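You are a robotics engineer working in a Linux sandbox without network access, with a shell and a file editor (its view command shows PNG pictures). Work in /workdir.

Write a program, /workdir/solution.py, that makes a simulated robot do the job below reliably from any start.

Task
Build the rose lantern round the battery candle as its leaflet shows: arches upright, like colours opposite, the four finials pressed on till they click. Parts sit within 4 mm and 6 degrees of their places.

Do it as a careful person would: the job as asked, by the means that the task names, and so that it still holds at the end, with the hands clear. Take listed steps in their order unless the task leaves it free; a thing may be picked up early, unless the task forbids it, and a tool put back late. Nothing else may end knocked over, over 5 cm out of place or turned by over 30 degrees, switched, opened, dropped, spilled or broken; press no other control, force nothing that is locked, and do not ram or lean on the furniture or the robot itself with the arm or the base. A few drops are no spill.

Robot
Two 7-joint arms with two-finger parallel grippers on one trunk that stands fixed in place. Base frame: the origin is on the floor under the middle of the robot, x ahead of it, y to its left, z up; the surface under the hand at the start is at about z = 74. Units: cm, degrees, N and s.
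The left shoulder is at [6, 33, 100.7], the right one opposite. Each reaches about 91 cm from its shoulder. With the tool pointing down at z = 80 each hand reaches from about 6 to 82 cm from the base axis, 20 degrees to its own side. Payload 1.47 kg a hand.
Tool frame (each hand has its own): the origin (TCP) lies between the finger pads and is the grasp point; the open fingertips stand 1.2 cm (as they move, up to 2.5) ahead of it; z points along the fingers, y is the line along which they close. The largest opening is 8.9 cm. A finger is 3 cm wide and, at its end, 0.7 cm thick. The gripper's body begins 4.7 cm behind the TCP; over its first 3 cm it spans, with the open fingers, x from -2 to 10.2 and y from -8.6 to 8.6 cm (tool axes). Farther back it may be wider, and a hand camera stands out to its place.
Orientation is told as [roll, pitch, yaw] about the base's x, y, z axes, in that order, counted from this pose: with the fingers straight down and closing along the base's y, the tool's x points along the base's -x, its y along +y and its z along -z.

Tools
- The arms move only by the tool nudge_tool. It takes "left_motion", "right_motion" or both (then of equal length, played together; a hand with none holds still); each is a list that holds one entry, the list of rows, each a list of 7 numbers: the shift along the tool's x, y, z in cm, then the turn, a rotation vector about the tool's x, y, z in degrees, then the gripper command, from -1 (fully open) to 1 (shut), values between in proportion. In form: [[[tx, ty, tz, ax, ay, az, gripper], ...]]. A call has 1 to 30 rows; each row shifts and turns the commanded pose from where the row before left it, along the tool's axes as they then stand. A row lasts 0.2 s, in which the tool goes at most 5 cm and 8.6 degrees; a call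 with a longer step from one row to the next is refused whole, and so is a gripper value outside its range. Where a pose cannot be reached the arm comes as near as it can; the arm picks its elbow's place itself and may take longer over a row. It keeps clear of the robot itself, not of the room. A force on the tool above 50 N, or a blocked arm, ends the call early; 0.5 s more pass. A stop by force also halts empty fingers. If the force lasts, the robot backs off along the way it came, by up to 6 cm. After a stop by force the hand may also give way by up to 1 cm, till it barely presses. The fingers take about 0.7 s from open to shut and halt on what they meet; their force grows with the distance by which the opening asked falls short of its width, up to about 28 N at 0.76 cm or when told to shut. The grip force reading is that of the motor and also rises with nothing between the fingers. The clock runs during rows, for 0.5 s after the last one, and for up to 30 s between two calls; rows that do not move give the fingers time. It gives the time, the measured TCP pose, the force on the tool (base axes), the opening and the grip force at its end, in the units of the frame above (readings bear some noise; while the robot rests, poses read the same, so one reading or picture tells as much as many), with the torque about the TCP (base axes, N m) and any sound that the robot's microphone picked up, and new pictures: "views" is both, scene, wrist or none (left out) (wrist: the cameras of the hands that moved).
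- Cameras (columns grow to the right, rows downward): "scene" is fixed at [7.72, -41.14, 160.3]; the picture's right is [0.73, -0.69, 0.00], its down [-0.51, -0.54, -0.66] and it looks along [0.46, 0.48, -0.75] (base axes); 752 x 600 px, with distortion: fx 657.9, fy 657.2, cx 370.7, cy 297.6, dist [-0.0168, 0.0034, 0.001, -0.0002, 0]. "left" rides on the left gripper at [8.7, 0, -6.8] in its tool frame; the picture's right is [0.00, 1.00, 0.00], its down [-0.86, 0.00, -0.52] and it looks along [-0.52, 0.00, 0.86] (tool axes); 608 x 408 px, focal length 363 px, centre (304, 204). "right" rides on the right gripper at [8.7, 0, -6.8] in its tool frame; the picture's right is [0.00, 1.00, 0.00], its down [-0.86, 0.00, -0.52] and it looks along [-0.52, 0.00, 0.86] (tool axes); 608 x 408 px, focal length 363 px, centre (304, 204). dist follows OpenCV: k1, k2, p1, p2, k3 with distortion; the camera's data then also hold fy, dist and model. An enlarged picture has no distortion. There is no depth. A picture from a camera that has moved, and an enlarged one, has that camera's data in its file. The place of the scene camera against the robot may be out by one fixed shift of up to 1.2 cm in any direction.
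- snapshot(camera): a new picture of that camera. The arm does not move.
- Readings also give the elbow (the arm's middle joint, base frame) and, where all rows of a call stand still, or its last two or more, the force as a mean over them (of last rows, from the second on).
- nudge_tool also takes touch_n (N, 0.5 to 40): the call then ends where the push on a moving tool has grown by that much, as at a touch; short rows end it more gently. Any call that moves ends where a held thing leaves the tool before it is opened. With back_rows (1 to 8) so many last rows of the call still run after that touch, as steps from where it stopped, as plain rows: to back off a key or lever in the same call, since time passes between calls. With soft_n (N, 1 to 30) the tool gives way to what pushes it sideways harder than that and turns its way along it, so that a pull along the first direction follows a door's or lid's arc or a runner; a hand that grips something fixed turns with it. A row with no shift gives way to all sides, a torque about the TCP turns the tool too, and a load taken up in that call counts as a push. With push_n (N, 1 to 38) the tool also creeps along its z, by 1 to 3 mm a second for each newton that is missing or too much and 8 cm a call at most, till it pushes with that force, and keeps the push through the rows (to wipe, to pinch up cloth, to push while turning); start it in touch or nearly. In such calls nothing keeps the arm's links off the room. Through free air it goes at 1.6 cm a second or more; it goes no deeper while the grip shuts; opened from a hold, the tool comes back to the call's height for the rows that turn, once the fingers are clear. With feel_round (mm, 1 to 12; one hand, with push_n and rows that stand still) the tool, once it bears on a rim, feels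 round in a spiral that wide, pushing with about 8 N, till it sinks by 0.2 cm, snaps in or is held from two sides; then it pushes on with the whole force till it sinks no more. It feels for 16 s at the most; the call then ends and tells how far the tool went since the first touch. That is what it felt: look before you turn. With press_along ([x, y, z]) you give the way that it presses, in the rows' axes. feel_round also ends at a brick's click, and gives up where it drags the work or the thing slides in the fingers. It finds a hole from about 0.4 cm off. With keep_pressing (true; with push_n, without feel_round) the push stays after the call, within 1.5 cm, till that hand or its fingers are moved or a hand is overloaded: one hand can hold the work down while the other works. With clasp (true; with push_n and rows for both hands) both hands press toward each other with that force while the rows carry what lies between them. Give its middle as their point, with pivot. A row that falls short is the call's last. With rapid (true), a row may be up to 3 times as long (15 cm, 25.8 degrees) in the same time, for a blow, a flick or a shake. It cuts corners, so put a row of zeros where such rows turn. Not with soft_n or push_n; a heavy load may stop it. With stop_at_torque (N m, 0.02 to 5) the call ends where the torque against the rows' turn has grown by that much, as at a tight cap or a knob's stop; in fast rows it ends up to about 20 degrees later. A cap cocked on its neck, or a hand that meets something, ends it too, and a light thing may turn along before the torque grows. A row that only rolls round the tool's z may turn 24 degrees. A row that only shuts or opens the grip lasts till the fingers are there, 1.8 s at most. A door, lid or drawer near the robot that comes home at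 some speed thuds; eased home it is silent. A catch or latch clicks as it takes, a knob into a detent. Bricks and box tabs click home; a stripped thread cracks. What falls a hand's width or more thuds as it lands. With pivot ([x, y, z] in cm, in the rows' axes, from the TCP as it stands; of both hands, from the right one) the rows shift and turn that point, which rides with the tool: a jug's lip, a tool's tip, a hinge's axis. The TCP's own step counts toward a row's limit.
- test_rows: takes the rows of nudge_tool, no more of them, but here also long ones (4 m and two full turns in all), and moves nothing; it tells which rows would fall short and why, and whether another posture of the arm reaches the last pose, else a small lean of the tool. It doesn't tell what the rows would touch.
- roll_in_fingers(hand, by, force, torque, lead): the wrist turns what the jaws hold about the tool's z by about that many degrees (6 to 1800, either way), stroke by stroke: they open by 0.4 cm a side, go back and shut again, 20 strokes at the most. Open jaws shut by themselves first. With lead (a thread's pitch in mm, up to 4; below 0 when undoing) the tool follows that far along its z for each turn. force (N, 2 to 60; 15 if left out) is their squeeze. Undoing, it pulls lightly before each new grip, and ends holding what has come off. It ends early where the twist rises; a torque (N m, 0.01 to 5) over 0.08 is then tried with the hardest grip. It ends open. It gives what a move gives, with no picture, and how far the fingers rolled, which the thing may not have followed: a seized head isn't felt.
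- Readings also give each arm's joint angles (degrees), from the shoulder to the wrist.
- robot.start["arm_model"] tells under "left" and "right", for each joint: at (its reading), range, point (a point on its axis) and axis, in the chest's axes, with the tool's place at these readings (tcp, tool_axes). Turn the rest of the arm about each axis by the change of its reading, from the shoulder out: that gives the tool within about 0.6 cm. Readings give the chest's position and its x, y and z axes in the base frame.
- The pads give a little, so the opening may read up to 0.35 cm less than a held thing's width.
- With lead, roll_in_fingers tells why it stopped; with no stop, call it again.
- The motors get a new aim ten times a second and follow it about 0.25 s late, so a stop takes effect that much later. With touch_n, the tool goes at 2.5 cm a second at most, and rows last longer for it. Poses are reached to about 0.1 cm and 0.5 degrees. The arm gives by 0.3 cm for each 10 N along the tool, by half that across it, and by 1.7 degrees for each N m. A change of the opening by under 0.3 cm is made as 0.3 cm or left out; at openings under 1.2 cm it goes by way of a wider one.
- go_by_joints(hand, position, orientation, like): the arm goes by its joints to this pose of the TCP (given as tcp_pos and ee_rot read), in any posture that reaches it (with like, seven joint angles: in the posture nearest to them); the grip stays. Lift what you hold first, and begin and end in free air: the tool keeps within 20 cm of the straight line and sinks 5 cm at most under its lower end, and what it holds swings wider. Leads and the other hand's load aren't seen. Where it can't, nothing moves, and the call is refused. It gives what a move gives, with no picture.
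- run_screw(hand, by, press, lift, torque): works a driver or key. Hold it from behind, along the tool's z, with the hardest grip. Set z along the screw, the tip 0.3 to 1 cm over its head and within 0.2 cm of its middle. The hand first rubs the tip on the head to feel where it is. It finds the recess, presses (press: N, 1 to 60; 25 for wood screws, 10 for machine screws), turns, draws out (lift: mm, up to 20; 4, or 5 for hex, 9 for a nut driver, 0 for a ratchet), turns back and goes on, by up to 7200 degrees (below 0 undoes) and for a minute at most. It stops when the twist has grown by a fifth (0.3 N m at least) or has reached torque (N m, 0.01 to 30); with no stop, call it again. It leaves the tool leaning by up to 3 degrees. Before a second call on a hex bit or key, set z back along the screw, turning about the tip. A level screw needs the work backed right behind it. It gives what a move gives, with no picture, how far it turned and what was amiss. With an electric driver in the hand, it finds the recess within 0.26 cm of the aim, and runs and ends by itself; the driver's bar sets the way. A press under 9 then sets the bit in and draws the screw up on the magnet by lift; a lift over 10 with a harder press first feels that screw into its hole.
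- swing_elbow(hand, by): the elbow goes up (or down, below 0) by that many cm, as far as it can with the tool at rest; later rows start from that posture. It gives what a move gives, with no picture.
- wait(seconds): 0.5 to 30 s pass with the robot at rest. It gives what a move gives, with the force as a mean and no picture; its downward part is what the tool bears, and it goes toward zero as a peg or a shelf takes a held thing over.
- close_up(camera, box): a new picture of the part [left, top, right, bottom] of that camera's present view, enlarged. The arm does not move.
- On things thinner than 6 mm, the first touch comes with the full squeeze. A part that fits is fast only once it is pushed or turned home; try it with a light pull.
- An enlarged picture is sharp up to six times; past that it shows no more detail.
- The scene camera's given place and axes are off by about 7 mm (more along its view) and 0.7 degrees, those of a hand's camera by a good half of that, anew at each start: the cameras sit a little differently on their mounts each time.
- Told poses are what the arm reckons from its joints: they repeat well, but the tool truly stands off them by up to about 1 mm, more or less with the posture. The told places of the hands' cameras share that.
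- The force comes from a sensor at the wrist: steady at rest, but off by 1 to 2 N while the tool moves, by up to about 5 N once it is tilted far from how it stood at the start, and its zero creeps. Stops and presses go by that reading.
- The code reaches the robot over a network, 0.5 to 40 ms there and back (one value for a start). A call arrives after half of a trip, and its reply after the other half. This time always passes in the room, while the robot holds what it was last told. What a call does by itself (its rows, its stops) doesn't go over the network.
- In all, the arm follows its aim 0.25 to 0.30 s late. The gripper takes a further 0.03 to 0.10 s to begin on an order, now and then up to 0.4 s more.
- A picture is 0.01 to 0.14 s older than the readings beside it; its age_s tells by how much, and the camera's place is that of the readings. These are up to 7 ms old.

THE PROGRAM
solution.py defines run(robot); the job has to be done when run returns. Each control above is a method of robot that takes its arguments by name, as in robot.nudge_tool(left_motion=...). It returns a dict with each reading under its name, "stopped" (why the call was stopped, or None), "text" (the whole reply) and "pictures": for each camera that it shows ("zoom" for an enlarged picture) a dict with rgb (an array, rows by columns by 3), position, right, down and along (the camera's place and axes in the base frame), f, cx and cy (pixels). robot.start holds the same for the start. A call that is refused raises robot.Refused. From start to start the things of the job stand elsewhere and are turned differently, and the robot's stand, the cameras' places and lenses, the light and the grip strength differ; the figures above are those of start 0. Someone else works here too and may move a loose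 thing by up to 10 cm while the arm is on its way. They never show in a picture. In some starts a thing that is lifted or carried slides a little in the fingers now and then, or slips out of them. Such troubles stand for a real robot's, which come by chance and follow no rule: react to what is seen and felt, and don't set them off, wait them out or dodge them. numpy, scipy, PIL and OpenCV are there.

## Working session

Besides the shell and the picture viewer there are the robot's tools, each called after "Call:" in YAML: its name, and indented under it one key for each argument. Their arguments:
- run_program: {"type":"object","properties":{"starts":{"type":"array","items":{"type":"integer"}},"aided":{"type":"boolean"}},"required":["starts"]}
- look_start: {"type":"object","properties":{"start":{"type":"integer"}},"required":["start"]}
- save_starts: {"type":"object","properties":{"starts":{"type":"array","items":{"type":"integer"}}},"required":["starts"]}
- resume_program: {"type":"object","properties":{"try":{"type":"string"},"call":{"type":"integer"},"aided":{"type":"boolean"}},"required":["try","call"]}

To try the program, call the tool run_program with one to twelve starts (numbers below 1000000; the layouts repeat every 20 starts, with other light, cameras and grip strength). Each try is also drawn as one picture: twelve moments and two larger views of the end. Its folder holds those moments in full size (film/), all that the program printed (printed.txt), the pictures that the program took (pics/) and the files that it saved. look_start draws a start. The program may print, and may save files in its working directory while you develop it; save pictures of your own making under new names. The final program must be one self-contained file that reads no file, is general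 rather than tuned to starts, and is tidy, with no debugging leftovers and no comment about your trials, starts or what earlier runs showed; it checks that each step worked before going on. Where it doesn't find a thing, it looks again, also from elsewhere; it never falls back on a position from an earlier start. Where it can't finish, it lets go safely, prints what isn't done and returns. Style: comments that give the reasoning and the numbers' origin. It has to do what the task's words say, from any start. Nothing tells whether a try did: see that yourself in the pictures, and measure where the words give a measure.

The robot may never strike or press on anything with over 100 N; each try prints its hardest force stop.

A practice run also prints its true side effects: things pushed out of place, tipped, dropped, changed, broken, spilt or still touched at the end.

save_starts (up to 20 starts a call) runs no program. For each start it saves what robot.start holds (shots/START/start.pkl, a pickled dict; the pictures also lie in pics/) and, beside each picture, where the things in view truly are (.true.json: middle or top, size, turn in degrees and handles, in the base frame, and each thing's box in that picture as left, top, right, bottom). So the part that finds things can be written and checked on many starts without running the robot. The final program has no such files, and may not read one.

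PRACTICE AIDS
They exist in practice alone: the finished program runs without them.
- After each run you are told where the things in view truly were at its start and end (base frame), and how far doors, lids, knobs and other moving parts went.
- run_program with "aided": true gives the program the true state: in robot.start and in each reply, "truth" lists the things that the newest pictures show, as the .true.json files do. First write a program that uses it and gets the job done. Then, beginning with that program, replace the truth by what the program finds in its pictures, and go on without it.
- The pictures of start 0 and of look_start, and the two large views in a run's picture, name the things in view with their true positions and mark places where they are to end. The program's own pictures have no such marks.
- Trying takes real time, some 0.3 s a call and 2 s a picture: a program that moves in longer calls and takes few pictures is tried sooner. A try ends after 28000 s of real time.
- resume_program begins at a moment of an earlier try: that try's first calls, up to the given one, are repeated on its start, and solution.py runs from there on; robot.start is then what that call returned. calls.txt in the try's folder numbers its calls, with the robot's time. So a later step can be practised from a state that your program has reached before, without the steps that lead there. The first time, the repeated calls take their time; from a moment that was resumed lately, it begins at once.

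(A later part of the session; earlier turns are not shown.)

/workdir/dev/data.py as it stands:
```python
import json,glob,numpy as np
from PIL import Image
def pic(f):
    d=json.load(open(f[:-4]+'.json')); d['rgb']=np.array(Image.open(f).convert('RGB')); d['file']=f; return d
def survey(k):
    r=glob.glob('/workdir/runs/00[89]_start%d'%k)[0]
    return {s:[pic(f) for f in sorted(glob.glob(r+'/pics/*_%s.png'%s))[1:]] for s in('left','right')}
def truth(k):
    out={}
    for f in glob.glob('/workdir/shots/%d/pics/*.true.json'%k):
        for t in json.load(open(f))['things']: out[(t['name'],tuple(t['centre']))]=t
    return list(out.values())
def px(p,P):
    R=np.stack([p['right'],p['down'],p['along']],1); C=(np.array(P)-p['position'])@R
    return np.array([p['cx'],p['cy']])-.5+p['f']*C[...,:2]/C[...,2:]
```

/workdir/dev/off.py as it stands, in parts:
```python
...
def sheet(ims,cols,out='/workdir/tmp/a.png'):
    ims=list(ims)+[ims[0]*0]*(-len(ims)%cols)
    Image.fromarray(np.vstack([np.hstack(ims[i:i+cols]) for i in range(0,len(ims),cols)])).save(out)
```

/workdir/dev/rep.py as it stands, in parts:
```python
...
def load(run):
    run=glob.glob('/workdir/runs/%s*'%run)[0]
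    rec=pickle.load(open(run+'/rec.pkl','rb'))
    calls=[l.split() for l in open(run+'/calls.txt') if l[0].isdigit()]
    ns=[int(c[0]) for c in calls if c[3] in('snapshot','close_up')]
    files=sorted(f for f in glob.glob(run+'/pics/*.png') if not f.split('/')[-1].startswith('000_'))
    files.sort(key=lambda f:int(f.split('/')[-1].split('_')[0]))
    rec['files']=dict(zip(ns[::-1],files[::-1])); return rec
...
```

```bash
cd /workdir && sed -n 251,480p src/g_job.py; cat dev/hook.py dev/drop.py tmp/p.py
```

```text
        tools = [Pose(spot + (0.5 + tilt / 40) * Z - finger_tip(0) * R[:, 2], R) for spot, tilt, R in turns]
        wish = np.array([tilt / 15 + flat_distance(spot, part.middle) / 3 for spot, tilt, _ in turns])
        balls = Grip(None, 0, 0, 0).balls
        hand, best = self.send([tool.moved(1.2 * Z) for tool in tools], lambda hand: wish
                               + effort(hand, tools, balls, 2, self.obstacles())
                               + effort(hand, [tool.moved(then) for tool in tools], balls, 2, self.obstacles(part)), 0)
        if not hand.go(tools[best].moved(-1.9 * Z), 0.08, touch_n=4):
            hand.go(tools[best].moved(2 * Z))
            raise Trouble(f"the {part.name} isn't where it was seen")
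        return hand

    def press_top(self, part):
        """Presses on a finial with the fingertips: its sides may be too smooth for the pads to drive it home."""
        hand = self.touch_top(part, [part.pose.at(FINIAL_LONG * Z)])
        hand.press()
        hand.shift(3 * Z, 0.5)

    def drag(self, part):
        """With 5 N on top of a part that no grip fits, draws it 4 cm toward where there is room and reach."""
        body, around = part.shape.balls_at(part.pose), self.obstacles(part)

        def room(way):
            course = carried(body, [Pose(share * way) for share in (0.25, 0.5, 1)])
            return sum(np.minimum(clearance(course, [box]), 2.5).sum() for box in around) \
                - 0.15 * flat_distance(part.middle + way, [46, 0, 0])

        way = max(circle(4, 30), key=room)
        hand = self.touch_top(part, [ball[:3] + ball[3] * Z for ball in body[::len(body) // 10 + 1]], way)
        start = hand.aim.moved(-0.5 * Z)
        hand.bear(between(hand.aim, start, 0.2) + between(start, start.moved(way), 0.3))
        hand.shift(3 * Z, 0.5)
        part.pose, part.sure = part.pose.moved(0.7 * way), False


# ---------------------------------------------------------------- the job

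PATIENCE = 12    # attempts at one part


class Builder(Handler):
    """Decides what is done next."""
    errand, origin, tries = None, None, 0    # of the part in hand: what is to be done with it, and where it came from
    silent = 0                               # finials that were pressed without a click

    def to_do(self):
        return [shape for shape, count in KIT.items() for _ in range(count - sum(p.shape is shape for p in self.mounted))]

    def ways(self, part, grips, targets, rise):
        """For each target, the easiest way to bring the part there: its cost, and (hand, part, pose, grip)."""
        poses, boxes, takes = alike(part.shape, part.pose), self.obstacles(part), []
        for hand in self.hands:
            costs = np.array([effort(hand, [levelled(pose) @ grip.pose for pose in poses], grip.balls, 3.5, boxes)
                              + grip.cost for grip in grips])
            takes += [(costs[i].min(), (hand, part, poses[costs[i].argmin()], grips[i]))
                      for i in costs.min(1).argsort()[:8] if np.isfinite(costs[i].min())]
        costs = np.array([np.full(len(targets), np.inf)] + [
            cost + self.effort_at(hand, grip, targets, rise, boxes) for cost, (hand, _, _, grip) in takes])
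        return costs.min(0), [takes[i - 1][1] if i else None for i in costs.argmin(0)]

    @staticmethod
    def effort_at(hand, grip, targets, rise, boxes):
        tools = [(target @ grip.pose).moved(grip.short * stands(target) * Z) for target in targets]
        return effort(hand, tools, grip.balls, max(rise - grip.short, 3), boxes)

    def choose(self, shape, parts):
        """Which part goes next, how and where to, so that those after it can reach their places too."""
        places = self.open_places(shape)
        targets = [self.plinth.pose @ seat for slot in places for seat in alike(shape, slot)]
        table = {}
        for part in parts:
            costs, how = self.ways(part, STANDING_GRIPS[shape], targets, HOVER[shape])
            for slot, seats in zip(places, np.arange(len(targets)).reshape(len(places), -1)):
                best = seats[costs[seats].argmin()]
                table[part, slot] = min(costs[best], 100), how[best]
        plans = [list(zip(parts, order)) for order in itertools.permutations(places, len(parts))]
        plans = [plan for plan in plans if opposite([*plan, *self.mounted.items()])]
        plan = min(plans, key=lambda plan: sum(table[pair][0] for pair in plan))
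        part, slot = min((pair for pair in plan if pair[0].shape is shape), key=lambda pair: table[pair][0])
        return table[part, slot][1], slot

    def carry(self, how, errand):
        self.errand, self.origin, self.tries = errand, how[2], 0
        self.pick(*how)
        errand(how[0])

    def free_spots(self, part):
        """Bare places for the part on the table before the robot, the roomiest first, each in twelve turns."""
        size = np.linalg.norm(part.corners() - part.middle, axis=1).max()
        room = ndimage.distance_transform_edt(self.bare > 0.6) * CELL - size
        near = (np.abs(GROUND[..., 0] - 45) < 11) & (np.abs(GROUND[..., 1]) < 34) & (room > 1)
        spots = GROUND[near][::5] + TABLE * Z
        gap = clearance(np.c_[spots + Z, np.full(len(spots), size)][:, None], self.obstacles(part)[2:])
        room = np.minimum(room[near][::5], gap)
        merit, chosen = np.where(room > 1, np.minimum(room, 7) - flat_distance(spots, [46, 0, 0]) / 15, -np.inf), []
        while len(chosen) < 6 and np.isfinite(merit).any():
            chosen.append(spots[merit.argmax()])
            merit[flat_distance(spots, chosen[-1]) < 7] = -np.inf
        if not chosen:
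            raise Trouble("there is no room on the table")
        return [upright(p, yaw) for p in chosen for yaw in range(0, 360, 30)]

    def bring_on(self, part):
        """Takes a part that may lie anyhow one move nearer to its place.

        Posts and panels are raised straight into their places, candle and finials first stood on the table. Where
        the hand can't get at a part's top end, it is laid down elsewhere; where no grip fits, it is dragged clear.
        """
        shape, boxes = part.shape, self.obstacles(part)
        if shape in ROUND and not stands(part.pose):
            grips, targets, rise = RAISING_GRIPS[shape], self.free_spots(part), 3
            errand = functools.partial(self.set_down, targets=targets)
        else:
            grips = STANDING_GRIPS[shape] + RAISING_GRIPS[shape] * (shape in RACKED and lean(part.pose) > 6)
            targets, rise, errand = [self.plinth.pose @ seat for seat in self.seats(part)], HOVER[shape], self.mount
        costs, how = self.ways(part, grips, targets, rise)
        if costs.min() > 7 and shape is not CROWN and lean(part.pose) > (35 if shape in ROUND else 6):
            laid = [lying(shape, spot) for spot in self.free_spots(part)]
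            later = np.min([self.effort_at(hand, grip, laid, 5, boxes) + self.effort_at(hand, grip, targets, rise, boxes).min()
                            + grip.cost for hand in self.hands for grip in RAISING_GRIPS[shape]], 0)
            carrying, carry_how = self.ways(part, CARRYING_GRIPS[shape], laid, 3)
            if (carrying + later).min() + 2 < costs.min():    # worth a second grip
                costs, how, errand = carrying + later, carry_how, functools.partial(self.set_down, targets=laid, extra=later)
        if np.isfinite(costs.min()):
            self.carry(how[costs.argmin()], errand)
        else:
            self.drag(part)

    def fetch(self, part):
        """Brings a finial, or a part that has strayed, into its place; it may also have fallen in by itself."""
        for _ in range(6):
            if not part.sure:
                self.examine(part)
            seat = self.seat_of(part)
            if not seat:
                self.bring_on(part)
            else:
                clicks, part.pose = self.clicks, self.plinth.pose @ seat
                if part.shape is FINIAL:
                    self.press_top(part)
                    self.silent += self.clicks == clicks
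                self.count_in(part, seat)
            if part in self.mounted:
                return
        raise Trouble(f"the {part.name} can't be brought to its place")

    def add(self, shape, attempt):
        for hand in self.hands:
            if hand.load:    # its errand was cut short; if that keeps failing, another grip may do better
                self.tries += 1
                return self.errand(hand) if self.tries < 4 else self.set_down(hand, [self.origin])
        own = sorted((part for part in self.loose if part.shape is shape), key=lambda part: part.pose.p[0])
        if not own:
            raise Trouble(f"no {NAMES[shape]} is to be seen")
        # Strays go first, while most places are open, and from the lantern before anything else is set in there.
        odd = [part for part in own if shape is FINIAL or not part.sure or lean(part.pose) > 6]
        odd = [part for part in odd if flat_distance(part.middle, self.plinth.pose.p) < 9] or odd
        if odd:
            return self.fetch(odd[attempt // 3 % len(odd)])
        how, slot = self.choose(shape, [part for part in self.loose if PLACES[part.shape] is PLACES[shape] and part.sure])
        if not how:
            raise Trouble(f"no {NAMES[shape]} can be reached")
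        return self.carry(how, functools.partial(self.mount, meant=slot))

    def get_clear(self):
        """Things may have moved: a hand that stands among them goes straight up as far as it can, then aside."""
        for hand in sorted(self.hands, key=lambda hand: hand.sign * hand.aim.p[1]):
            poses = between(hand.aim, hand.aim.at_height(max(hand.aim.p[2], 102)), 0.5)
            poses = poses[:np.r_[hand.arm.solve(poses)[1], np.inf].argmax()]
            with contextlib.suppress(NoWay):
                hand.follow(poses if hand.aim.p[2] < 100 else [], touch_n=15)
        for hand in sorted(self.hands, key=lambda hand: -hand.sign * hand.aim.p[1]):
            hand.rest()

    def survey(self, round_):
        """Looks the table over. With a part in hand only the lantern matters, and one camera has to do."""
        if round_:
            self.get_clear()
        else:
            self.begin()
        views = self.look_round(round_)
        self.find_plinth(views)
        if any(hand.load for hand in self.hands):
            return
        doubtful = self.find_loose(views)
        for hand in self.hands:
            if not hand.calibrated:
                self.calibrate(hand)
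                doubtful = self.find_loose(views)
        self.bare = level_map(views, "teal", [TABLE])
        for shape in KIT:
            guesses = [part.pose for part in doubtful if part.shape is shape]
            while self.missing(shape) and (part := self.find_stray(views, shape, None, guesses)):
                self.loose.append(part)

    def build(self):
        """Adds part after part. After a setback the table is looked over anew, unless nothing can have moved."""
        rounds, attempt, stale = itertools.count(), 0, True
        while (left := self.to_do()) and attempt < PATIENCE:
            try:
                if stale:
                    self.survey(next(rounds))
                    stale = False
                self.add(left[0], attempt)
            except Trouble as trouble:
                stale = stale or not isinstance(trouble, NoWay) or attempt % 3 == 2
                print(f"{'Looking again' if stale else 'Trying another way'}: {trouble}.")
            attempt += 1
            if self.to_do() != left:
                attempt = 0
                for hand in self.hands:
                    hand.shunned = []

    def finish(self):
        """Puts back what is still held, takes the hands away and tells how things stand."""
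        for hand in self.hands:
            with contextlib.suppress(Trouble):
                if hand.load:
                    self.set_down(hand, [self.origin])
        with contextlib.suppress(Trouble):
            self.get_clear()
        left = [NAMES[shape] for shape in self.to_do()] + ["a finial's click"] * self.silent
        print("Not done: " + ", ".join(left) + "." if left else "Done: the lantern is built.")


def run(robot):
    builder = Builder(robot)
    builder.build()
    builder.finish()


# ======== DEV ONLY ========
import pickle as _pk, traceback as _tb, base64 as _b64, zlib as _zl, time as _time
import sys
_N=[0]; _SUM=[]; _LOG=open('log.txt','w'); _print=print
def print(*a):
    _print(*a,file=_LOG); _LOG.flush(); t=' '.join(map(str,a))
    if t.startswith(('Not done','Traceback','Done')): _print('[%d] %s'%(_N[0],t[-500:]))
class _Rec:
    def __init__(s,r):
        s._r=r; s.start=dict(r.start); s.Refused=r.Refused
        if _STATE: s.start['arm_model']=_STATE['arm_model']; _N[0]=_STATE['call']
    def __getattr__(s,n):
        def f(**kw):
            _N[0]+=1
            try: o=getattr(s._r,n)(**kw)
            except s._r.Refused as e:
                print('   [%d] REFUSED'%_N[0],n,e); raise
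            if o.get('truth'): _TRUTH[0]=o['truth']
            if n=='test_rows' and 'every row' not in o['text']: print('   [%d] test:'%_N[0],o['text'][:400].split('(',1)[-1][:90].replace('\n',' | '))
            extra={a:b for a,b in o.items() if not a.startswith(('left_','right_','chest','time_s','text','pictures','truth','stopped','every row','left joints','right joints'))}
            if n not in('test_rows','snapshot','close_up') and (o['stopped'] or extra): print("   [%d]"%_N[0],n,(o["stopped"] or "").replace("the force on the tool changed by as much as was asked; the commanded pose now lies on the row's line, as far along as the tool got","TOUCH"),extra or "")
            return o
        return f
def trace(hand,goal):
    print('   [%d] at'%_N[0],(hand.pose.p-goal.p).round(2),'rot',np.degrees(to_rotvec(hand.pose.R@goal.R.T)).round(1),'F',hand.reading('ft_force'),'w',hand.opening)
_vi=View.__init__
def _vinit(s,*a):
    _vi(s,*a); s.n=_N[0]
View.__init__=_vinit
_fit=fit; _FITS=[]
def _pp(p): return (p.p.copy(),p.R.copy())
def fit(views,freedoms,others=(),**kw):
    parts=[p for f in freedoms for p in f.parts]; before={p:p.pose for p in parts}
    rec=dict(n=_N[0],kw=kw,views=[dict(n=v.n,side=v.hand.side,mount=v.hand.mount.copy(),balance=v.hand.balance,slack=v.slack.copy(),hands=[(_pp(p),h) for p,h in v.hands]) for v in views],
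        free=[dict(parts=[(p.name,_pp(p.pose)) for p in f.parts],frame=_pp(f.frame),sigma=f.sigma) for f in freedoms],others=[(p.name,_pp(p.pose)) for p in others if p not in parts])
    out=_fit(views,freedoms,others,**kw)
    if not _QUIET[0] or kw.get('calibrate'):
        _FITS.append(rec)
        print('   [%d] fit'%_N[0],' | '.join('%s %s %s %s'%(f.parts[0].name,'/'.join('%d'%(100*out[p]) for p in f.parts),f.moved[:3].round(2),np.degrees(f.moved[3:]).round(1)) for f in freedoms))
    return out
_QUIET=[0]
def _wrap(cls,name,quiet=False,before=None,after=None):
    f=getattr(cls,name)
    def g(s,*a,**k):
        if before: before(s,*a)
        _QUIET[0]+=quiet
        try: r=f(s,*a,**k)
        except Trouble as e:
            if not hasattr(e,'said'): e.said=1; print('   [%d] trouble in %s: %s'%(_N[0],name,e))
            raise
        finally: _QUIET[0]-=quiet
        if after: after(s,r,*a)
        return r
    setattr(cls,name,g)
def _ps(p): return '%s%s(%.1f,%.1f,%.1f|%s)'%(p.name.split()[0],'' if p.sure else '?',*p.middle,'%d'%p.pose.yaw if lean(p.pose)<4 else 'L%d h%d'%(lean(p.pose),heading(p.pose.R[:,2])))
def _save(s,*a):
    st=dict(call=_N[0],chest={k:s.robot.start[k] for k in('chest position','chest axes')},arm_model=s.robot.start['arm_model'],hands=[dict(aim=_pp(h.aim),asked=h.asked,mount=h.mount,balance=h.balance) for h in s.hands],scenery=[(_pp(p),h) for p,h in s.scenery],floors=[(_pp(p),h) for p,h in s.floors],rails=[(_pp(p),h) for p,h in s.rails],
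      bare=(s.bare*255).astype(np.uint8),plinth=_pp(s.plinth.pose),rack_at=s.rack_at,loose=[(p.name,_pp(p.pose)) for p in s.loose],sure=[p.sure for p in s.loose],mounted=[(p.name,_pp(p.pose),_pp(t)) for p,t in s.mounted.items()])
    if not any(h.load for h in s.hands): _STATES[_N[0]]=_b64.b64encode(_zl.compress(_pk.dumps(st)))
    print('== [%d] t=%s add %s'%(_N[0],s.reply.get('time_s'),NAMES[a[0]]))
_STATES={}
def _restore(s):
    st=_STATE; by={v:k for k,v in NAMES.items()}
    for h,d in zip(s.hands,st['hands']): h.aim=Pose(*d['aim']); h.asked=d['asked']; h.mount=d['mount']; h.balance=d['balance']; h.calibrated=True
    s.scenery=[(Pose(*p),h) for p,h in st['scenery']]; s.floors=[(Pose(*p),h) for p,h in st['floors']]; s.rails=[(Pose(*p),h) for p,h in st['rails']]; s.bare=st['bare']/np.float32(255)
    s.plinth=Part(PLINTH,Pose(*st['plinth'])); s.rack_at=st['rack_at']; s.loose=[Part(by[n],Pose(*p),u) for (n,p),u in zip(st['loose'],st.get('sure',[n!='finial' for n,_ in st['loose']]))]
    s.mounted={Part(by[n],Pose(*p)):Pose(*t) for n,p,t in st['mounted']}
_wrap(Cell,'find_loose',True)
_wrap(Builder,'survey',after=lambda s,r,*a:print('   [%d] found'%_N[0],_ps(s.plinth),' '.join(_ps(p) for p in s.loose)))
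_wrap(Cell,'find_plinth',True)
_wrap(Cell,'calibrate',True,after=lambda s,r,h:print('   mount',h.side,h.mount[:3].round(2),np.degrees(h.mount[3:]).round(2),s.plinth.pose.p.round(2)))
_wrap(Builder,'add',before=_save)
_wrap(Handler,'pick',before=lambda s,h,p,pose,g:print('   pick',h.side,_ps(p),'tool yaw %d tilt %d'%((pose@g.pose).yaw,np.degrees(np.arcsin((pose@g.pose).R[2,0]))),[k+str(G[p.shape].index(g)) for k,G in (('S',STANDING_GRIPS),('R',RAISING_GRIPS),('C',CARRYING_GRIPS)) if g in G[p.shape]][0]))
_wrap(Handler,'mount'); _wrap(Handler,'set_down'); _wrap(Builder,'fetch')
_wrap(Handler,'count_in',before=lambda s,p,seat:print('   mounted',p.name,((s.plinth.pose@seat).inverse()@p.pose).p.round(2),'lean %.1f'%lean(p.pose)))
_wrap(Handler,'drag',before=lambda s,p:print('   [%d] DRAG'%_N[0],_ps(p))); _wrap(Handler,'press_top',before=lambda s,p:print('   [%d] PRESSTOP'%_N[0],_ps(p)))
_TRUTH=[[]]
def _true(p):
    T=[t for t in _TRUTH[0] if all(w in t['name'] for w in p.name.split()) and 'centre' in t and 'rack' not in t['name']]
    if not T: return ''
    t=min(T,key=lambda t:np.linalg.norm(t['centre']-p.middle)); return 'true err %s tilt %s'%((p.middle-t['centre']).round(2),t.get('tilt'))
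_wrap(Handler,'examine',after=lambda s,r,p:print('   [%d] examined'%_N[0],_ps(p),_true(p)))
_STRAYS=[]
_fs=Cell.find_stray
def _find_stray(s,views,shape,near=None,guesses=()):
    _STRAYS.append(dict(n=_N[0],shape=NAMES[shape],near=near,guesses=[_pp(g) for g in guesses],truth=_TRUTH[0],plinth=_pp(s.plinth.pose),mounted=[(p.name,_pp(t)) for p,t in s.mounted.items()],loose=[(p.name,_pp(p.pose)) for p in s.loose],scenery=[(_pp(p),h) for p,h in s.scenery],
        views=[dict(n=v.n,side=v.hand.side,mount=v.hand.mount.copy(),balance=v.hand.balance,slack=v.slack.copy(),hands=[(_pp(p),h) for p,h in v.hands]) for v in views]))
    _QUIET[0]+=1; _MER.clear()
    try: r=_fs(s,views,shape,near,guesses)
    finally: _QUIET[0]-=1
    print('   [%d] stray'%_N[0],NAMES[shape],r and _ps(r),' '.join('%d+%d'%(100*a,100*b) for a,b in _MER),r and _true(r) or ''); return r
Cell.find_stray=_find_stray
_MER=[]; _ver=Cell.verified; _mer=Evidence.merit
def _verified(s,*a): r=_ver(s,*a); _MER.append([r,None]); return r
def _merit(s,p):
    r=_mer(s,p)
    if _MER and _MER[-1][1] is None: _MER[-1][1]=r
    return r
Cell.verified=_verified; Evidence.merit=_merit
def _post(h,r,g,*a):
    q=np.degrees(h.arm.solve([g])[0][0]); d=h.reading('joint angles')
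    if np.abs(q-d).max()>25: print('   [%d] posture'%_N[0],h.side,g.p.round(),d.round(),'plan',q.round())
_wrap(Hand,'travel',after=_post)
_FAILS=[]
_trv=Hand.travel
def _travel(h,goal):
    try: return _trv(h,goal)
    except Dropped: raise
    except Trouble as e:
        print('   noway',h.side,h.aim.p.round(1),'->',goal.p.round(1),'yaw %d tilt %d'%(goal.yaw,np.degrees(np.arcsin(goal.R[2,0]))),h.reading('joint angles').round(),np.degrees(h.arm.solve([goal])[0][0]).round())
        _FAILS.append(dict(n=_N[0],side=h.side,aim=_pp(h.aim),goal=_pp(goal),reply={k:v for k,v in h.cell.reply.items() if k!='pictures'},boxes=[(_pp(p),b) for p,b in h.cell.obstacles()],balls=h.balls(),start={k:v for k,v in h.robot.start.items() if k!='pictures'}))
        raise
Hand.travel=_travel
_STATE=None
#STATE
_prep=Builder.survey
if _STATE: Builder.survey=lambda s,r: _prep(s,r) if r else _restore(s)
_run=run
def run(robot):
    np.set_printoptions(suppress=True,linewidth=200)
    t0=_time.process_time()
    try: _run(_Rec(robot))
    except Exception: print(_tb.format_exc())
    finally:
        print('cpu %.0f s'%(_time.process_time()-t0))
        with open('rec.pkl','wb') as f: _pk.dump(dict(fits=_FITS,states=_STATES,fails=_FAILS,strays=_STRAYS),f)

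# forced drops
_RNG=np.random.default_rng(int(1e6*abs(np.sin(_SEED))) if '_SEED' in globals() else None); _P=globals().get('_P',dict.fromkeys(KIT,.3)); _CAP=[globals().get('_CAP',99)]
_trv2=Hand.travel
def _drop(h,poses,k):
    r=h.rows(poses[:k+4][:30])
    for row in r[h.side+'_motion'][0][k:]: row[6]=float(np.clip(1-2*(h.held.width+1.6)/FULL_OPEN,-1,1))
    part,h.load=h.load,None; h.asked=min(h.held.width+1.6,FULL_OPEN); _CAP[0]-=1
    h.cell.note(h.robot.nudge_tool(**r)); h.aim=h.pose; h.grip(0)
    print('   [%d] FORCED'%_N[0],part.name,(h.pose@h.hold).p.round(1)); raise Dropped('forced')
def _travel2(h,goal):
    if h.load and _CAP[0]>0 and _RNG.random()<_P.get(h.load.shape,0):
        chain=h.route(goal,4,[]) or h.route(goal,2,[])
        P=[h.aim]+[p for p,_ in chain]; L=np.array([np.linalg.norm(a.p-b.p)+1 for a,b in zip(P,P[1:])])
        if len(L):
            i=_RNG.choice(len(L),p=L/L.sum())
            for p in P[1:i+1]: _trv2(h,p)
            poses=between(h.aim,P[i+1],2.5)
            if angle_of(h.aim.R.T@P[i+1].R)>60:
                q0,q1=h.joints,chain[i][1]; p,R=h.arm.forward(q0+np.linspace(0,1,9)[:,None]*(q1-q0))[:2]; W=[h.aim]+[Pose(*x) for x in zip(p,R)][1:]
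                poses=[t for a,b in zip(W,W[1:]) for t in between(a,b,2.5)]
            k=int(_RNG.integers(len(poses))); m=max(k-20,0)
            if m: h.follow(poses[:m])
            _drop(h,poses[m:]+[poses[-1]]*3,k-m)
    return _trv2(h,goal)
Hand.travel=_travel2

_P={CANDLE:.5,POST:.35,RED:.4,GREEN:.4,CROWN:.5,FINIAL:.15}
```

```bash
cd /workdir && cat runs/030_start1/log.txt | cut -c1-260 | sed -n 1,200p; cat dev/sum.py dev/lg.py dev/rep.py
```

```text
   [34] fit plinth 98 [0.   0.01 0.  ] [-0.   0.1 -0. ]
   mount left [-0.36 -0.13  0.33] [0.06 0.27 0.01] [56.1 -1.6 76.4]
   [50] fit plinth 99 [-0.   -0.01 -0.  ] [-0.1  0.   0.1]
   mount right [ 0.17 -0.23 -0.8 ] [ 0.07  0.17 -0.13] [56.17 -1.55 76.4 ]
   [50] found plinth(56.2,-1.6,75.2|84) post(55.0,11.9,83.7|0) post(60.0,11.9,83.8|0) post(65.0,11.9,83.7|0) post(50.0,11.9,83.7|0) red(60.2,22.0,79.4|89) red(50.2,22.0,79.3|-269) green(65.2,21.9,79.5|89) green(55.2,21.9,79.5|89) crown(62.1,-21.9,75.4|0) candl
== [50] t=90.1 add candle
   pick right candle(48.4,-34.1,76.3|0) tool yaw -180 tilt 0 S1
   [54] fit candle 81 [ 0.07  0.04 -0.05] [ 0.   0.2 -0. ]
   [55] at [ 0.06 -0.03 -0.06] rot [0.1 0.1 0.1] F [-0.2 -0.1  0.4] w 5.4
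   [56] at [ 0.06 -0.03 -0.05] rot [0.1 0.1 0.1] F [-0.1 -0.2  0.3] w 3.72
   [60] FORCED candle [ 56.2 -11.5  81.3]
   [60] trouble in mount: forced
Looking again: forced.
   [77] stray candle None 0+48 29+13 0+35 10+-7 
   [77] found plinth(56.2,-1.6,75.2|84) post(65.0,11.9,83.7|0) post(60.0,11.9,83.7|0) post(50.0,11.9,83.7|0) post(55.0,11.9,83.8|0) red(60.1,21.9,79.3|89) red(50.2,22.0,79.4|89) green(65.2,21.9,79.5|89) green(55.2,21.9,79.4|89) crown(62.2,-21.9,75.6|-1) finial
== [77] t=140.5 add candle
   [77] trouble in add: no candle is to be seen
Looking again: no candle is to be seen.
   [91] stray candle candle?(54.5,-15.7,77.2|L4 h-137) 18+30 19+27 55+22 49+-125 true err [-0.72  0.17  1.51] tilt 133
   [91] found plinth(56.2,-1.6,75.2|84) post(65.0,11.9,83.7|0) post(60.0,11.9,83.8|0) post(50.0,11.9,83.7|1) post(55.0,11.9,83.8|0) red(60.2,21.9,79.5|89) red(50.2,21.9,79.5|-269) green(65.2,21.9,79.5|89) green(55.2,21.9,79.5|89) crown(62.2,-21.9,75.6|88) fini
== [91] t=172.8 add candle
   [97] stray candle candle?(55.2,-16.0,75.6|L130 h-25) 95+28 41+28 43+24 22+-50 true err [-0.   -0.09 -0.05] tilt 133
   [97] examined candle(55.2,-16.0,75.6|L130 h-25) true err [-0.   -0.09 -0.05] tilt 133
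   pick right candle(55.2,-16.0,75.6|L130 h-25) tool yaw -24 tilt 40 C0
   [101] fit candle 87 [ 0.01  0.02 -0.06] [ 0.2 -0.3 -0. ]
   [102] at [0.02 0.05 0.06] rot [-0.1 -0.   0.4] F [-0.3 -0.2  2.4] w 5.4
   [103] at [0.12 0.07 0.38] rot [ 0.2 -0.5  0.6] F [ 0.  -0.3  7.8] w 3.84
   [109] nudge_tool stopped in row 21 (right hand): TOUCH 
   [109] at [ 0.03 -0.02 -0.32] rot [-0.   0.1 -0.2] F [ 0.4 -0.2  0.3] w 3.8
   [120] stray candle candle?(39.4,-6.8,75.8|L90 h-154) 58+71 0+11 0+0 23+-62 true err [ 0.01 -0.16  0.05] tilt 92
   [120] examined candle(39.4,-6.8,75.8|L90 h-154) true err [ 0.01 -0.16  0.05] tilt 92
   pick left candle(39.4,-6.8,75.8|L90 h-154) tool yaw -154 tilt 60 R0
   [123] nudge_tool  {'left hand out of reach, approached as far as the arm can': 'row 1 (row 1: the arm would meet the other arm; short by 0.4 cm and 0.0 degrees)'}
   [124] nudge_tool  {'left hand out of reach, approached as far as the arm can': 'row 1 (row 1: the arm would meet the other arm; short by 2.3 cm and 0.0 degrees)'}
   [125] nudge_tool  {'left hand out of reach, approached as far as the arm can': 'row 1 (row 1: the arm would meet the other arm; short by 2.0 cm and 0.0 degrees)'}
   [126] nudge_tool  {'left hand out of reach, approached as far as the arm can': 'row 1 (row 1: the arm would meet the other arm; short by 2.0 cm and 0.0 degrees)'}
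   [127] nudge_tool  {'left hand out of reach, approached as far as the arm can': 'row 1 (row 1: the arm would meet the other arm; short by 2.3 cm and 0.0 degrees)'}
   [127] trouble in travel: the left hand has no free way
   noway left [35.2 -8.8 96.8] -> [35.2 -8.7 78.7] yaw -154 tilt 60 [ 82.  17.  -4. 110. -58.  82. 128.] [ 89.  38. -14. 111. -57.  65. 143.]
Looking again: the left hand has no free way.
   [145] stray candle None 0+35 0+35 0+35 12+-15 
   [145] found plinth(56.2,-1.5,75.2|84) post(65.0,11.9,83.7|0) post(50.0,11.9,83.7|0) post(55.0,11.9,83.8|0) post(60.0,11.9,83.8|0) red(50.2,22.0,79.5|-269) red(60.2,21.9,79.5|89) green(65.2,21.9,79.5|89) green(55.2,21.9,79.5|89) crown(60.9,-23.4,75.6|73) fin
== [145] t=296.8 add candle
   [145] trouble in add: no candle is to be seen
Looking again: no candle is to be seen.
   [159] stray candle None 0+47 0+46 0+47 16+-21 
   [159] found plinth(56.2,-1.6,75.2|84) post(65.0,11.9,83.8|0) post(60.0,11.9,83.8|0) post(55.0,11.9,83.8|0) post(50.0,11.9,83.7|0) red(60.2,21.9,79.5|89) red(50.2,21.9,79.4|-269) green(65.2,21.9,79.5|89) green(55.2,21.9,79.5|89) crown(60.9,-23.4,75.6|73) fin
== [159] t=324.6 add candle
   [159] trouble in add: no candle is to be seen
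Looking again: no candle is to be seen.
   [173] stray candle None 0+35 0+35 0+35 4+5 
   [173] found plinth(56.2,-1.6,75.2|84) post(65.0,11.9,83.7|0) post(55.0,11.9,83.8|0) post(60.0,11.9,83.7|0) post(50.0,11.9,83.7|0) red(60.2,21.9,79.4|89) red(50.4,22.1,79.5|87) green(65.2,21.9,79.5|89) green(55.2,21.9,79.5|-269) crown(60.9,-23.4,75.6|73) fin
== [173] t=354.2 add candle
   [173] trouble in add: no candle is to be seen
Looking again: no candle is to be seen.
   [187] stray candle None 0+35 6+35 0+35 0+17 
   [187] found plinth(56.2,-1.5,75.2|84) post(65.0,11.9,83.7|0) post(60.0,11.9,83.7|0) post(55.0,11.9,83.7|0) post(50.0,11.9,83.7|0) red(60.2,21.9,79.5|89) red(50.2,21.9,79.5|89) green(65.2,21.9,79.5|89) green(55.2,21.9,79.5|89) crown(60.9,-23.4,75.6|73) finia
== [187] t=383.6 add candle
   [187] trouble in add: no candle is to be seen
Looking again: no candle is to be seen.
   [201] stray candle None 9+18 0+35 0+35 17+17 
   [201] found plinth(56.2,-1.5,75.2|84) post(65.0,11.9,83.8|0) post(55.0,11.9,83.8|0) post(50.0,11.9,83.7|0) post(60.0,11.9,83.7|0) red(50.2,22.0,79.5|89) red(60.2,21.9,79.4|89) green(65.2,21.9,79.5|89) green(55.2,21.9,79.5|89) crown(60.9,-23.4,75.6|73) finia
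== [201] t=411.9 add candle
   [201] trouble in add: no candle is to be seen
Looking again: no candle is to be seen.
   [215] stray candle None 0+47 0+47 0+43 16+-24 
   [215] found plinth(56.2,-1.6,75.2|84) post(55.0,11.9,83.8|0) post(65.0,11.9,83.7|0) post(60.0,11.9,83.7|0) post(50.0,11.9,83.7|0) red(60.2,21.9,79.5|89) red(50.2,22.0,79.4|-269) green(65.2,21.9,79.5|89) green(55.2,21.9,79.5|89) crown(60.9,-23.4,75.6|73) fin
== [215] t=438.9 add candle
   [215] trouble in add: no candle is to be seen
Looking again: no candle is to be seen.
   [229] stray candle None 0+35 0+35 0+35 7+-1 
   [229] found plinth(56.2,-1.6,75.2|84) post(65.0,11.9,83.8|0) post(60.0,11.9,83.8|0) post(55.0,11.9,83.8|0) post(50.0,11.9,83.8|0) red(60.1,21.9,79.4|89) red(50.2,22.0,79.4|89) green(65.2,21.9,79.5|89) green(55.2,21.9,79.5|-269) crown(60.9,-23.4,75.6|73) fin
== [229] t=469.8 add candle
   [229] trouble in add: no candle is to be seen
Looking again: no candle is to be seen.
   [243] stray candle None 15+24 0+35 0+35 20+-21 
   [243] found plinth(56.2,-1.5,75.2|84) post(65.0,11.9,83.7|0) post(50.0,11.9,83.7|1) post(55.0,11.9,83.7|0) post(60.0,11.9,83.7|0) red(60.2,21.9,79.5|89) red(50.2,21.9,79.4|89) green(65.2,21.9,79.5|89) green(55.2,21.9,79.5|89) crown(60.9,-23.4,75.6|73) finia
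== [243] t=501.2 add candle
   [243] trouble in add: no candle is to be seen
Looking again: no candle is to be seen.
   [257] stray candle None 10+20 12+19 0+35 12+10 
   [257] found plinth(56.2,-1.5,75.2|84) post(55.0,11.9,83.8|0) post(65.0,11.9,83.7|0) post(50.0,12.0,83.6|0) post(60.0,11.9,83.7|0) red(50.2,22.0,79.5|-269) red(60.2,21.9,79.5|89) green(65.2,21.9,79.5|89) green(55.2,21.9,79.5|89) crown(60.9,-23.4,75.6|73) fin
== [257] t=531.6 add candle
   [257] trouble in add: no candle is to be seen
Looking again: no candle is to be seen.
Not done: candle, post, post, post, post, red panel, red panel, green panel, green panel, crown, finial, finial, finial, finial.
cpu 183 s
"""sum.py RUNPREFIX: the noteworthy lines of each try"""
import sys,glob,re
for f in sorted(glob.glob('/workdir/runs/%s*/log.txt'%sys.argv[1])):
    L=open(f).read().splitlines(); out=[]; cur=''
    for l in L:
        l=re.sub(r' +',' ',l.strip()).replace('[ ','[').replace(' ]',']')
        if l.startswith('=='): cur=l.split(' add ')[-1]
        if l.startswith('mounted'):
            m=re.search(r'\[(.*?)\] lean (\S+)',l); off=[abs(float(x)) for x in m[1].split()]
            if max(off)>.26 or float(m[2])>2.5: out.append(l)
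        elif re.search(r'trouble|Not done|Error|noway|REFUSED|posture|DRAG|PRESSTOP|FORCED| stray ',l) or l.startswith('pick') and not re.search(r' S\d+$',l) and 'finial' not in l: out.append(l[:150].replace('trouble in ','!').replace(' panel',''))
    print(f.split('/')[-2],'mounted',sum(l.strip().startswith('mounted') for l in L),'snaps',sum("'snap'" in l for l in L),'lifts',sum(l.startswith('   pick') for l in L),L[-1] if L else '')
    for l in out[:int(sys.argv[2]) if len(sys.argv)>2 else 14]: print('    ',l)
"""lg.py RUN [from [to]]: compact log"""
import sys,glob,re
f=glob.glob('/workdir/runs/%s/log.txt'%sys.argv[1])[0]; a=int(sys.argv[2]) if len(sys.argv)>2 else 0; b=int(sys.argv[3]) if len(sys.argv)>3 else 1e9; n=0
for l in open(f):
    m=re.search(r'\[(\d+)\]',l[:12]); n=int(m[1]) if m else n
    if a<=n<=b and 'TOUCH' not in l:
        l=re.sub(r' +',' ',l.strip()).replace('[ ','[').replace(' ]',']').replace('-0. ','0 ').replace('-0.]','0]').replace('0. ','0 ').replace('0.]','0]')
        l=re.sub(r'(?<![\d])0\.(\d)',r'.\1',l); print(l[:230])
"""rep.py RUN n [n...]: replays recorded fits with the present code and draws them -> tmp/a.png"""
from off import *
import pickle
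BY={v:k for k,v in NAMES.items()}
def load(run):
    run=glob.glob('/workdir/runs/%s*'%run)[0]
    rec=pickle.load(open(run+'/rec.pkl','rb'))
    calls=[l.split() for l in open(run+'/calls.txt') if l[0].isdigit()]
    ns=[int(c[0]) for c in calls if c[3] in('snapshot','close_up')]
    files=sorted(f for f in glob.glob(run+'/pics/*.png') if not f.split('/')[-1].startswith('000_'))
    files.sort(key=lambda f:int(f.split('/')[-1].split('_')[0]))
    rec['files']=dict(zip(ns[::-1],files[::-1])); return rec
def setup(rec,r):
    hands={}; views=[]
    for v in r['views']:
        h=hands.setdefault(v['side'],FH(v['side'])); h.mount=v['mount'].copy(); h.balance=v['balance']
        w=mkview(pic(rec['files'][v['n']]),h); w.hands=[(Pose(*p),s) for p,s in v['hands']]; w.slack=v['slack'].copy(); views.append(w)
    fr=[]
    for f in r['free']:
        F=Freedom([Part(BY[n],Pose(*p)) for n,p in f['parts']],[1,1,1],[1,1,1],Pose(*f['frame'])); F.sigma=f['sigma'].copy(); fr.append(F)
    return views,fr,[Part(BY[n],Pose(*p)) for n,p in r['others']]
def replay(rec,r,scale=1,say=True):
    views,fr,others=setup(rec,r); out=fit(views,fr,others,**r['kw'])
    if say: print('[%d]'%r['n'],' | '.join('%s %s %s %s'%(f.parts[0].name,'/'.join('%d'%(100*out[p]) for p in f.parts),f.moved[:3].round(2),np.degrees(f.moved[3:]).round(1)) for f in fr))
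    return [draw(v,[p for p in out if isinstance(p,Part)],others,scale) for v in views]
if __name__=='__main__':
    np.set_printoptions(suppress=True)
    rec=load(sys.argv[1]); a=sys.argv[2:]; scale=1
    if a and a[0].startswith('x'): scale=float(a.pop(0)[1:])
    ims=[im for r in rec['fits'] if str(r['n']) in a or not a for im in replay(rec,r,scale)]
    h,w=np.max([i.shape[:2] for i in ims],0); ims=[np.pad(i,((0,h-i.shape[0]),(0,w-i.shape[1]),(0,0))) for i in ims]
    sheet(ims,min(len(ims),2 if len(ims)<5 or scale>1 else 3))
```

```bash
cd /workdir && python dev/sum.py 030_start3 60; cat dev/plan.py; cat dev/off.py; cat dev/st.py
```

```text
030_start3 mounted 5 snaps 0 lifts 14 cpu 194 s
     [59] FORCED candle [61. -34. 81.1]
     [59] !mount: forced
     [86] FORCED candle [59.1 -7.4 83.]
     [86] !mount: forced
     [113] FORCED candle [57.4 -5.9 83.1]
     [113] !mount: forced
     [139] FORCED candle [56.3 -15.8 81.1]
     [139] !mount: forced
     [166] FORCED candle [57.6 -13.6 81.3]
     [166] !mount: forced
     [193] FORCED candle [57.6 -7.1 82.8]
     [193] !mount: forced
     [210] stray candle candle?(55.1,-12.0,76.3|L10 h89) 76+50 78+50 26+-20 40+20 true err [0.05 -0.38 -0.09] tilt 21
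     [216] stray candle candle?(55.1,-11.8,76.3|L21 h90) 93+60 0+-5 45+1 true err [0.05 -0.2 -0.1] tilt 21
     [216] DRAG candle(55.1,-11.8,76.3|L21 h90)
     [230] stray candle candle?(55.4,-11.5,76.3|L20 h90) 87+57 0+0 6+-79 69+10 true err [-0.02 -0.1 -0.14] tilt 20
     [230] DRAG candle(55.4,-11.5,76.3|L20 h90)
     [245] stray candle candle?(54.4,-10.8,75.8|43) 90+71 27+-10 0+-47 29+12 true err [0.11 -0.09 -0.08] tilt 0
     [256] !mount: the lantern isn't where it was seen
     [326] !travel: the post slipped out of the fingers
     [373] FORCED post [53.8 8. 92.3]
     [373] !mount: forced
     [429] FORCED red [53.6 -0.3 90.5]
     [429] !mount: forced
     [446] stray red red?(52.6,-0.1,81.3|L4 h27) 77+23 79+23 46+18 72+23 true err [0.19 -0.66 0.03] tilt 6
     [455] stray red red?(52.5,0.5,81.4|L5 h-17) 92+50 92+50 44+17 79+39 true err [0.1 -0.12 0.08] tilt 6
     TypeError: can't multiply sequence by non-int of type 'numpy.bool'
"""plan.py K...: runs the job's planning on layouts with ideal perception and motion"""
import sys,pickle,time,glob
sys.path.insert(0,'/workdir/dev')
from data import *
import off
exec(''.join(open(f).read() for f in sorted(glob.glob('/workdir/src/[a-g]_*.py'))))
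np.set_printoptions(suppress=True,linewidth=200)
V=0
class Rob:
    class Refused(Exception): pass
    def __init__(s,k):
        s.start=pickle.load(open('/workdir/shots/%d/start.pkl'%k,'rb')); s.state={a:b for a,b in s.start.items() if a!='pictures'}; s.state['stopped']=None; s.n=0
    def put(s,side,pose,q):
        s.state[side+'_tcp_pos']=pose.p; s.state[side+'_ee_rot']=Rotation.from_matrix(pose.R@DOWN).as_euler('xyz',degrees=True); s.state[side+'_joint angles']=np.degrees(q); return s.state
    def go_by_joints(s,hand,position,like,orientation):
        s.n+=1; return s.put(hand,Pose(position,Rotation.from_euler('xyz',orientation,degrees=True).as_matrix()@DOWN),np.radians(like))
LOG=[]
def follow(h,poses,**o):
    if not poses: return False
    q,st=h.arm.solve(poses)
    if not np.isfinite(st).all() and h.cell.scenery is not UNSEEN: LOG.append('UNREACH %s %s'%(h.side,poses[-1].p.round()))
    h.robot.n+=1; h.cell.note(h.robot.put(h.side,poses[-1],q[-1])); h.aim=poses[-1]; return False
def grip(h,w):
    h.asked=w; h.robot.state[h.side+'_gripper_width']=w if w else h.cell.want; h.cell.note(h.robot.state)
Hand.follow=follow; Hand.grip=grip; Hand.look=lambda h,*a:type('V',(),dict(slack=np.zeros(6),camera=h.pose@Pose(CAMERA_AT,CAMERA_AXES),hand=h))()
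class One(dict):
    def __missing__(s,k): return 1.0
fit=lambda *a,**k:One()
trace=lambda *a:None
_pr=print
print=lambda *a: LOG.append(' '.join(map(str,a))) if not str(a[0]).startswith('   ') else None
_pick=Builder.pick
def pick(s,hand,part,pose,g,**k):
    s.want=g.width; t=pose@g.pose; LOG.append('%s:%s%s'%(part.name[:2],hand.side[0],[k+str(G[part.shape].index(g)) for k,G in (('S',STANDING_GRIPS),('R',RAISING_GRIPS),('C',CARRYING_GRIPS)) if g in G[part.shape]][0])); return _pick(s,hand,part,pose,g,**k)
Builder.pick=pick
def lower(h,goal,m): h.go(goal); st=h.arm.solve([goal])[1][0]; LOG[-1]+='(%.1f)'%st if st>1 else ''; return 0
Builder.lower=staticmethod(lower)
def press(h): h.cell.clicks+=1
Hand.press=press
_pc=Builder.drag
def pc(s,p): LOG.append('PUSH'); _pc(s,p)
Builder.drag=pc
_tt=Builder.touch_top
def tt(s,*a):
    try: return _tt(s,*a)
    except NoWay: raise
    except Trouble: return min(s.hands,key=lambda h:h.aim.p[2])
Builder.touch_top=tt; Hand.bear=follow
_obs=Builder.observe
def obs(s,h,p):
    r=_obs(s,h,p)
    if not r: LOG.append('NOWATCH')
    return r
Builder.observe=obs
_tr=Hand.travel
def tr(h,g):
    try: _tr(h,g)
    except NoWay: LOG.append('noway[%s %s>%s y%d]'%(h.side[0],h.aim.p.round().astype(int),g.p.round().astype(int),g.yaw)); raise
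Hand.travel=tr
def setup(k,seed=0):
    rng=np.random.default_rng(k+100*seed); job=Builder(Rob(k)); T=truth(k); views=off.sviews(k); off.keep_to_table(views)
    by={'grooved post':POST,'red window panel':RED,'green window panel':GREEN,'lantern crown':CROWN,'battery candle':CANDLE,'finial':FINIAL}
    loose=[]
    for t in T:
        c=np.array(t['centre'])
        if 'plinth' in t['name']: pl=Part(PLINTH,upright([*c[:2],76.4],t['yaw']))
        elif t['name'] in by:
            sh=by[t['name']]; z=t['foot_top_z'][0]
            pose=upright([*c[:2],z],t['yaw']) if t['tilt']<45 else lying(sh,upright([*c[:2],74.4 if c[2]>75 else 74],rng.uniform(0,360)))
            loose.append(Part(sh,pose,sh is not FINIAL))
    rack=np.mean([p.pose.p for p in loose if p.shape in RACKED],0)
    sc,fl=off.find_scenery(views,rack); cv=lambda L:[(Pose(p.p,p.R),h) for p,h in L]
    bare=off.level_map(views,'teal',[TABLE]); first=[1]
    def look_round(r):
        for h in job.hands:
            if not h.load: h.other.rest(); h.grip(FULL_OPEN); h.travel(Pose([46,29*h.sign,104],tool_axes(180,27)))
    def find_plinth(v): job.plinth=job.plinth or pl
    def find_loose(v):
        if first: job.loose=loose; first.clear()
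        job.scenery,job.floors=cv(sc),cv(fl); return []
    job.find_stray=lambda v,sh,near=None,g=():Part(sh,g[0]) if g else None; job.verified=lambda *a:1
    job.look_round,job.find_plinth,job.find_loose=look_round,find_plinth,find_loose
    globals()['level_map']=lambda *a:bare
    globals()['finial_pose']=lambda v,spot,fl:min((p for p in job.loose if p.shape is FINIAL),key=lambda p:flat_distance(p.middle,spot)).pose
    return job,loose
if __name__=='__main__':
    for k in map(int,sys.argv[1:]):
        LOG.clear(); t=time.time(); job,loose=setup(k%20,k//20)
        for sh in KIT:
            n=sum(p.shape is sh for p in loose)
            if n!=KIT[sh]: LOG.append('(%d %s)'%(n,NAMES[sh])); 
        keep=dict(KIT); KIT.update({sh:sum(p.shape is sh for p in loose) for sh in KIT})
        job.build(); job.finish(); KIT.update(keep); _pr(k,'%ds %d legs'%(time.time()-t,job.robot.n),' '.join(LOG),flush=True)
import sys; sys.path.insert(0,'/workdir/dev')
from data import *
exec(''.join(open('/workdir/src/'+f).read() for f in ('a_base.py','c_shapes.py','d_vision.py')))
class FH:
    def __init__(s,side): s.side=side; s.mount=np.zeros(6); s.balance=np.ones(3); s.opening=8.89; s.pose=None
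def mkview(p,h,opening=8.89):
    u,_,v=np.linalg.svd(np.stack([p['right'],p['down'],p['along']],1)); ua,_,va=np.linalg.svd(CAMERA_AXES)
    h.pose=Pose(p['position'],u@v)@Pose(CAMERA_AT,ua@va).inverse(); h.opening=opening
    return View(p,h,[h])
def sviews(k):
    S=survey(k); out=[]
    g=np.stack(np.meshgrid(np.arange(32,45.),np.arange(-30,30.),[74.]),-1).reshape(-1,3)
    for s in S:
        h=FH(s); vs=[mkview(p,h) for p in S[s]]
        h.balance=np.array([135,150,150])/np.median(np.vstack([sample(v.rgb,v.pixels(g[v.shows(g)])[None])[0] for v in vs if v.shows(g).any()]),0)
        out+=vs
    return out
def draw(view,parts,others=(),scale=1):
    im=np.clip(view.rgb*1.25,0,255).astype(np.uint8); im=cv2.resize(im,None,fx=scale,fy=scale,interpolation=cv2.INTER_CUBIC)
    boxes=[b for p in {*parts,*others} for b in p.boxes(True)]
    for p in parts:
        e=Edges(view,p,Freedom([p],[1]*3,[1]*3),boxes,.1)
        if not e.count: continue
        off,m=e.nearest(); ok=(np.abs(off)<.6+.035*e.scale)&(m>.3)
        for uv,o in zip(e.at,ok): cv2.circle(im,tuple(np.rint(((uv+.5)*scale-.5)*16).astype(int)),16,(0,255,0) if o else (255,0,255),-1,cv2.LINE_AA,4)
    return im
def sheet(ims,cols,out='/workdir/tmp/a.png'):
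    ims=list(ims)+[ims[0]*0]*(-len(ims)%cols)
    Image.fromarray(np.vstack([np.hstack(ims[i:i+cols]) for i in range(0,len(ims),cols)])).save(out)
"""loads a saved state of a run into the planning harness"""
import sys; sys.path.insert(0,'/workdir/dev')
import plan; from plan import *
import zlib,base64
P=plan._pr
def state(run,call):
    rec=pickle.load(open('/workdir/runs/%s/rec.pkl'%run,'rb')); st=pickle.loads(zlib.decompress(base64.b64decode(rec['states'][call])))
    r=Rob(0); r.start['arm_model']=st['arm_model']; r.start.update(st.get('chest',{})); s=Builder(r); by={v:k for k,v in NAMES.items()}
    for h,d in zip(s.hands,st['hands']): h.aim=Pose(*d['aim']); h.calibrated=True; h.follow([h.aim]); h.grip(d['asked'])
    s.scenery=[(Pose(*p),h) for p,h in st['scenery']]; s.floors=[(Pose(*p),h) for p,h in st['floors']]; s.rails=[(Pose(*p),h) for p,h in st['rails']]; s.bare=st['bare']/np.float32(255)
    s.plinth=Part(PLINTH,Pose(*st['plinth'])); s.rack_at=st['rack_at']; s.loose=[Part(by[n],Pose(*p)) for n,p in st['loose']]
    s.mounted={Part(by[n],Pose(*p)):Pose(*t) for n,p,t in st['mounted']}
    return s
def why(hand,tools,balls,rise,boxes):
    poses = tools + [backed_off(tool, 4.5) for tool in tools] + [tool.moved(rise * Z) for tool in tools]
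    q, strain = hand.arm.solve(poses)
    g=np.array([clearance(carried(balls, poses), [b]) for b in boxes]); ga=clearance(hand.arm.balls(q), boxes) - 1
    n=len(tools)
    return ' | '.join('%4.1f J4 %3d gap %5.2f b%d arm %4.1f'%x for x in zip(strain.reshape(3,n).max(0), np.degrees(q[:,3]).reshape(3,n).min(0), g.min(0).reshape(3,n).min(0), g.reshape(len(boxes),3,n).min(1).argmin(0), ga.reshape(3,n).min(0)))
```

```bash
cd /workdir && cat > dev/pics.py <<'EOF'
"""pics.py RUN from to [cols]: the program's pictures of these calls -> tmp/a.png"""
from rep import *
rec=load(sys.argv[1]); a,b=int(sys.argv[2]),int(sys.argv[3])
ims=[]
for n in sorted(rec['files']):
    if a<=n<=b:
        im=np.array(Image.open(rec['files'][n]).convert('RGB')); im=cv2.resize(im,(608,408)); cv2.putText(im,str(n),(5,20),0,.7,(255,0,0),2); ims.append(im)
sheet(ims,int(sys.argv[4]) if len(sys.argv)>4 else min(3,len(ims)))
EOF
python dev/pics.py 030_start1 128 145; sed -n 95,150p runs/030_start1/calls.txt | cut -c1-120
```

```text
95 191.0 s close_up
96 197.0 s go_by_joints
97 197.1 s close_up
98 201.8 s nudge_tool
99 204.2 s go_by_joints
100 205.2 s nudge_tool
101 205.2 s close_up
102 208.5 s nudge_tool
103 213.7 s nudge_tool
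104 215.7 s nudge_tool
105 217.9 s nudge_tool
106 222.0 s go_by_joints
107 223.0 s nudge_tool
108 225.2 s nudge_tool
109 230.0 s nudge_tool
110 230.9 s nudge_tool
111 232.5 s nudge_tool
112 234.2 s nudge_tool
113 236.5 s go_by_joints
114 239.6 s go_by_joints
115 240.8 s nudge_tool
116 240.8 s close_up
117 245.1 s go_by_joints
118 245.1 s close_up
119 251.0 s go_by_joints
120 251.0 s close_up
121 255.1 s nudge_tool
122 261.7 s go_by_joints
123 262.4 s nudge_tool
124 263.6 s nudge_tool
125 265.3 s nudge_tool
126 266.9 s nudge_tool
127 268.2 s nudge_tool
128 271.0 s nudge_tool
129 273.2 s nudge_tool
130 276.2 s go_by_joints
131 277.4 s nudge_tool
132 280.8 s go_by_joints
133 280.9 s snapshot
134 283.1 s go_by_joints
135 283.1 s snapshot
136 285.1 s nudge_tool
137 285.1 s snapshot
138 287.9 s go_by_joints
139 289.1 s nudge_tool
140 291.7 s go_by_joints
141 291.7 s snapshot
142 294.0 s go_by_joints
143 294.0 s snapshot
144 296.8 s nudge_tool
145 296.8 s snapshot
146 309.3 s go_by_joints
147 311.7 s go_by_joints
148 311.7 s snapshot
149 313.3 s go_by_joints
150 313.3 s snapshot
```

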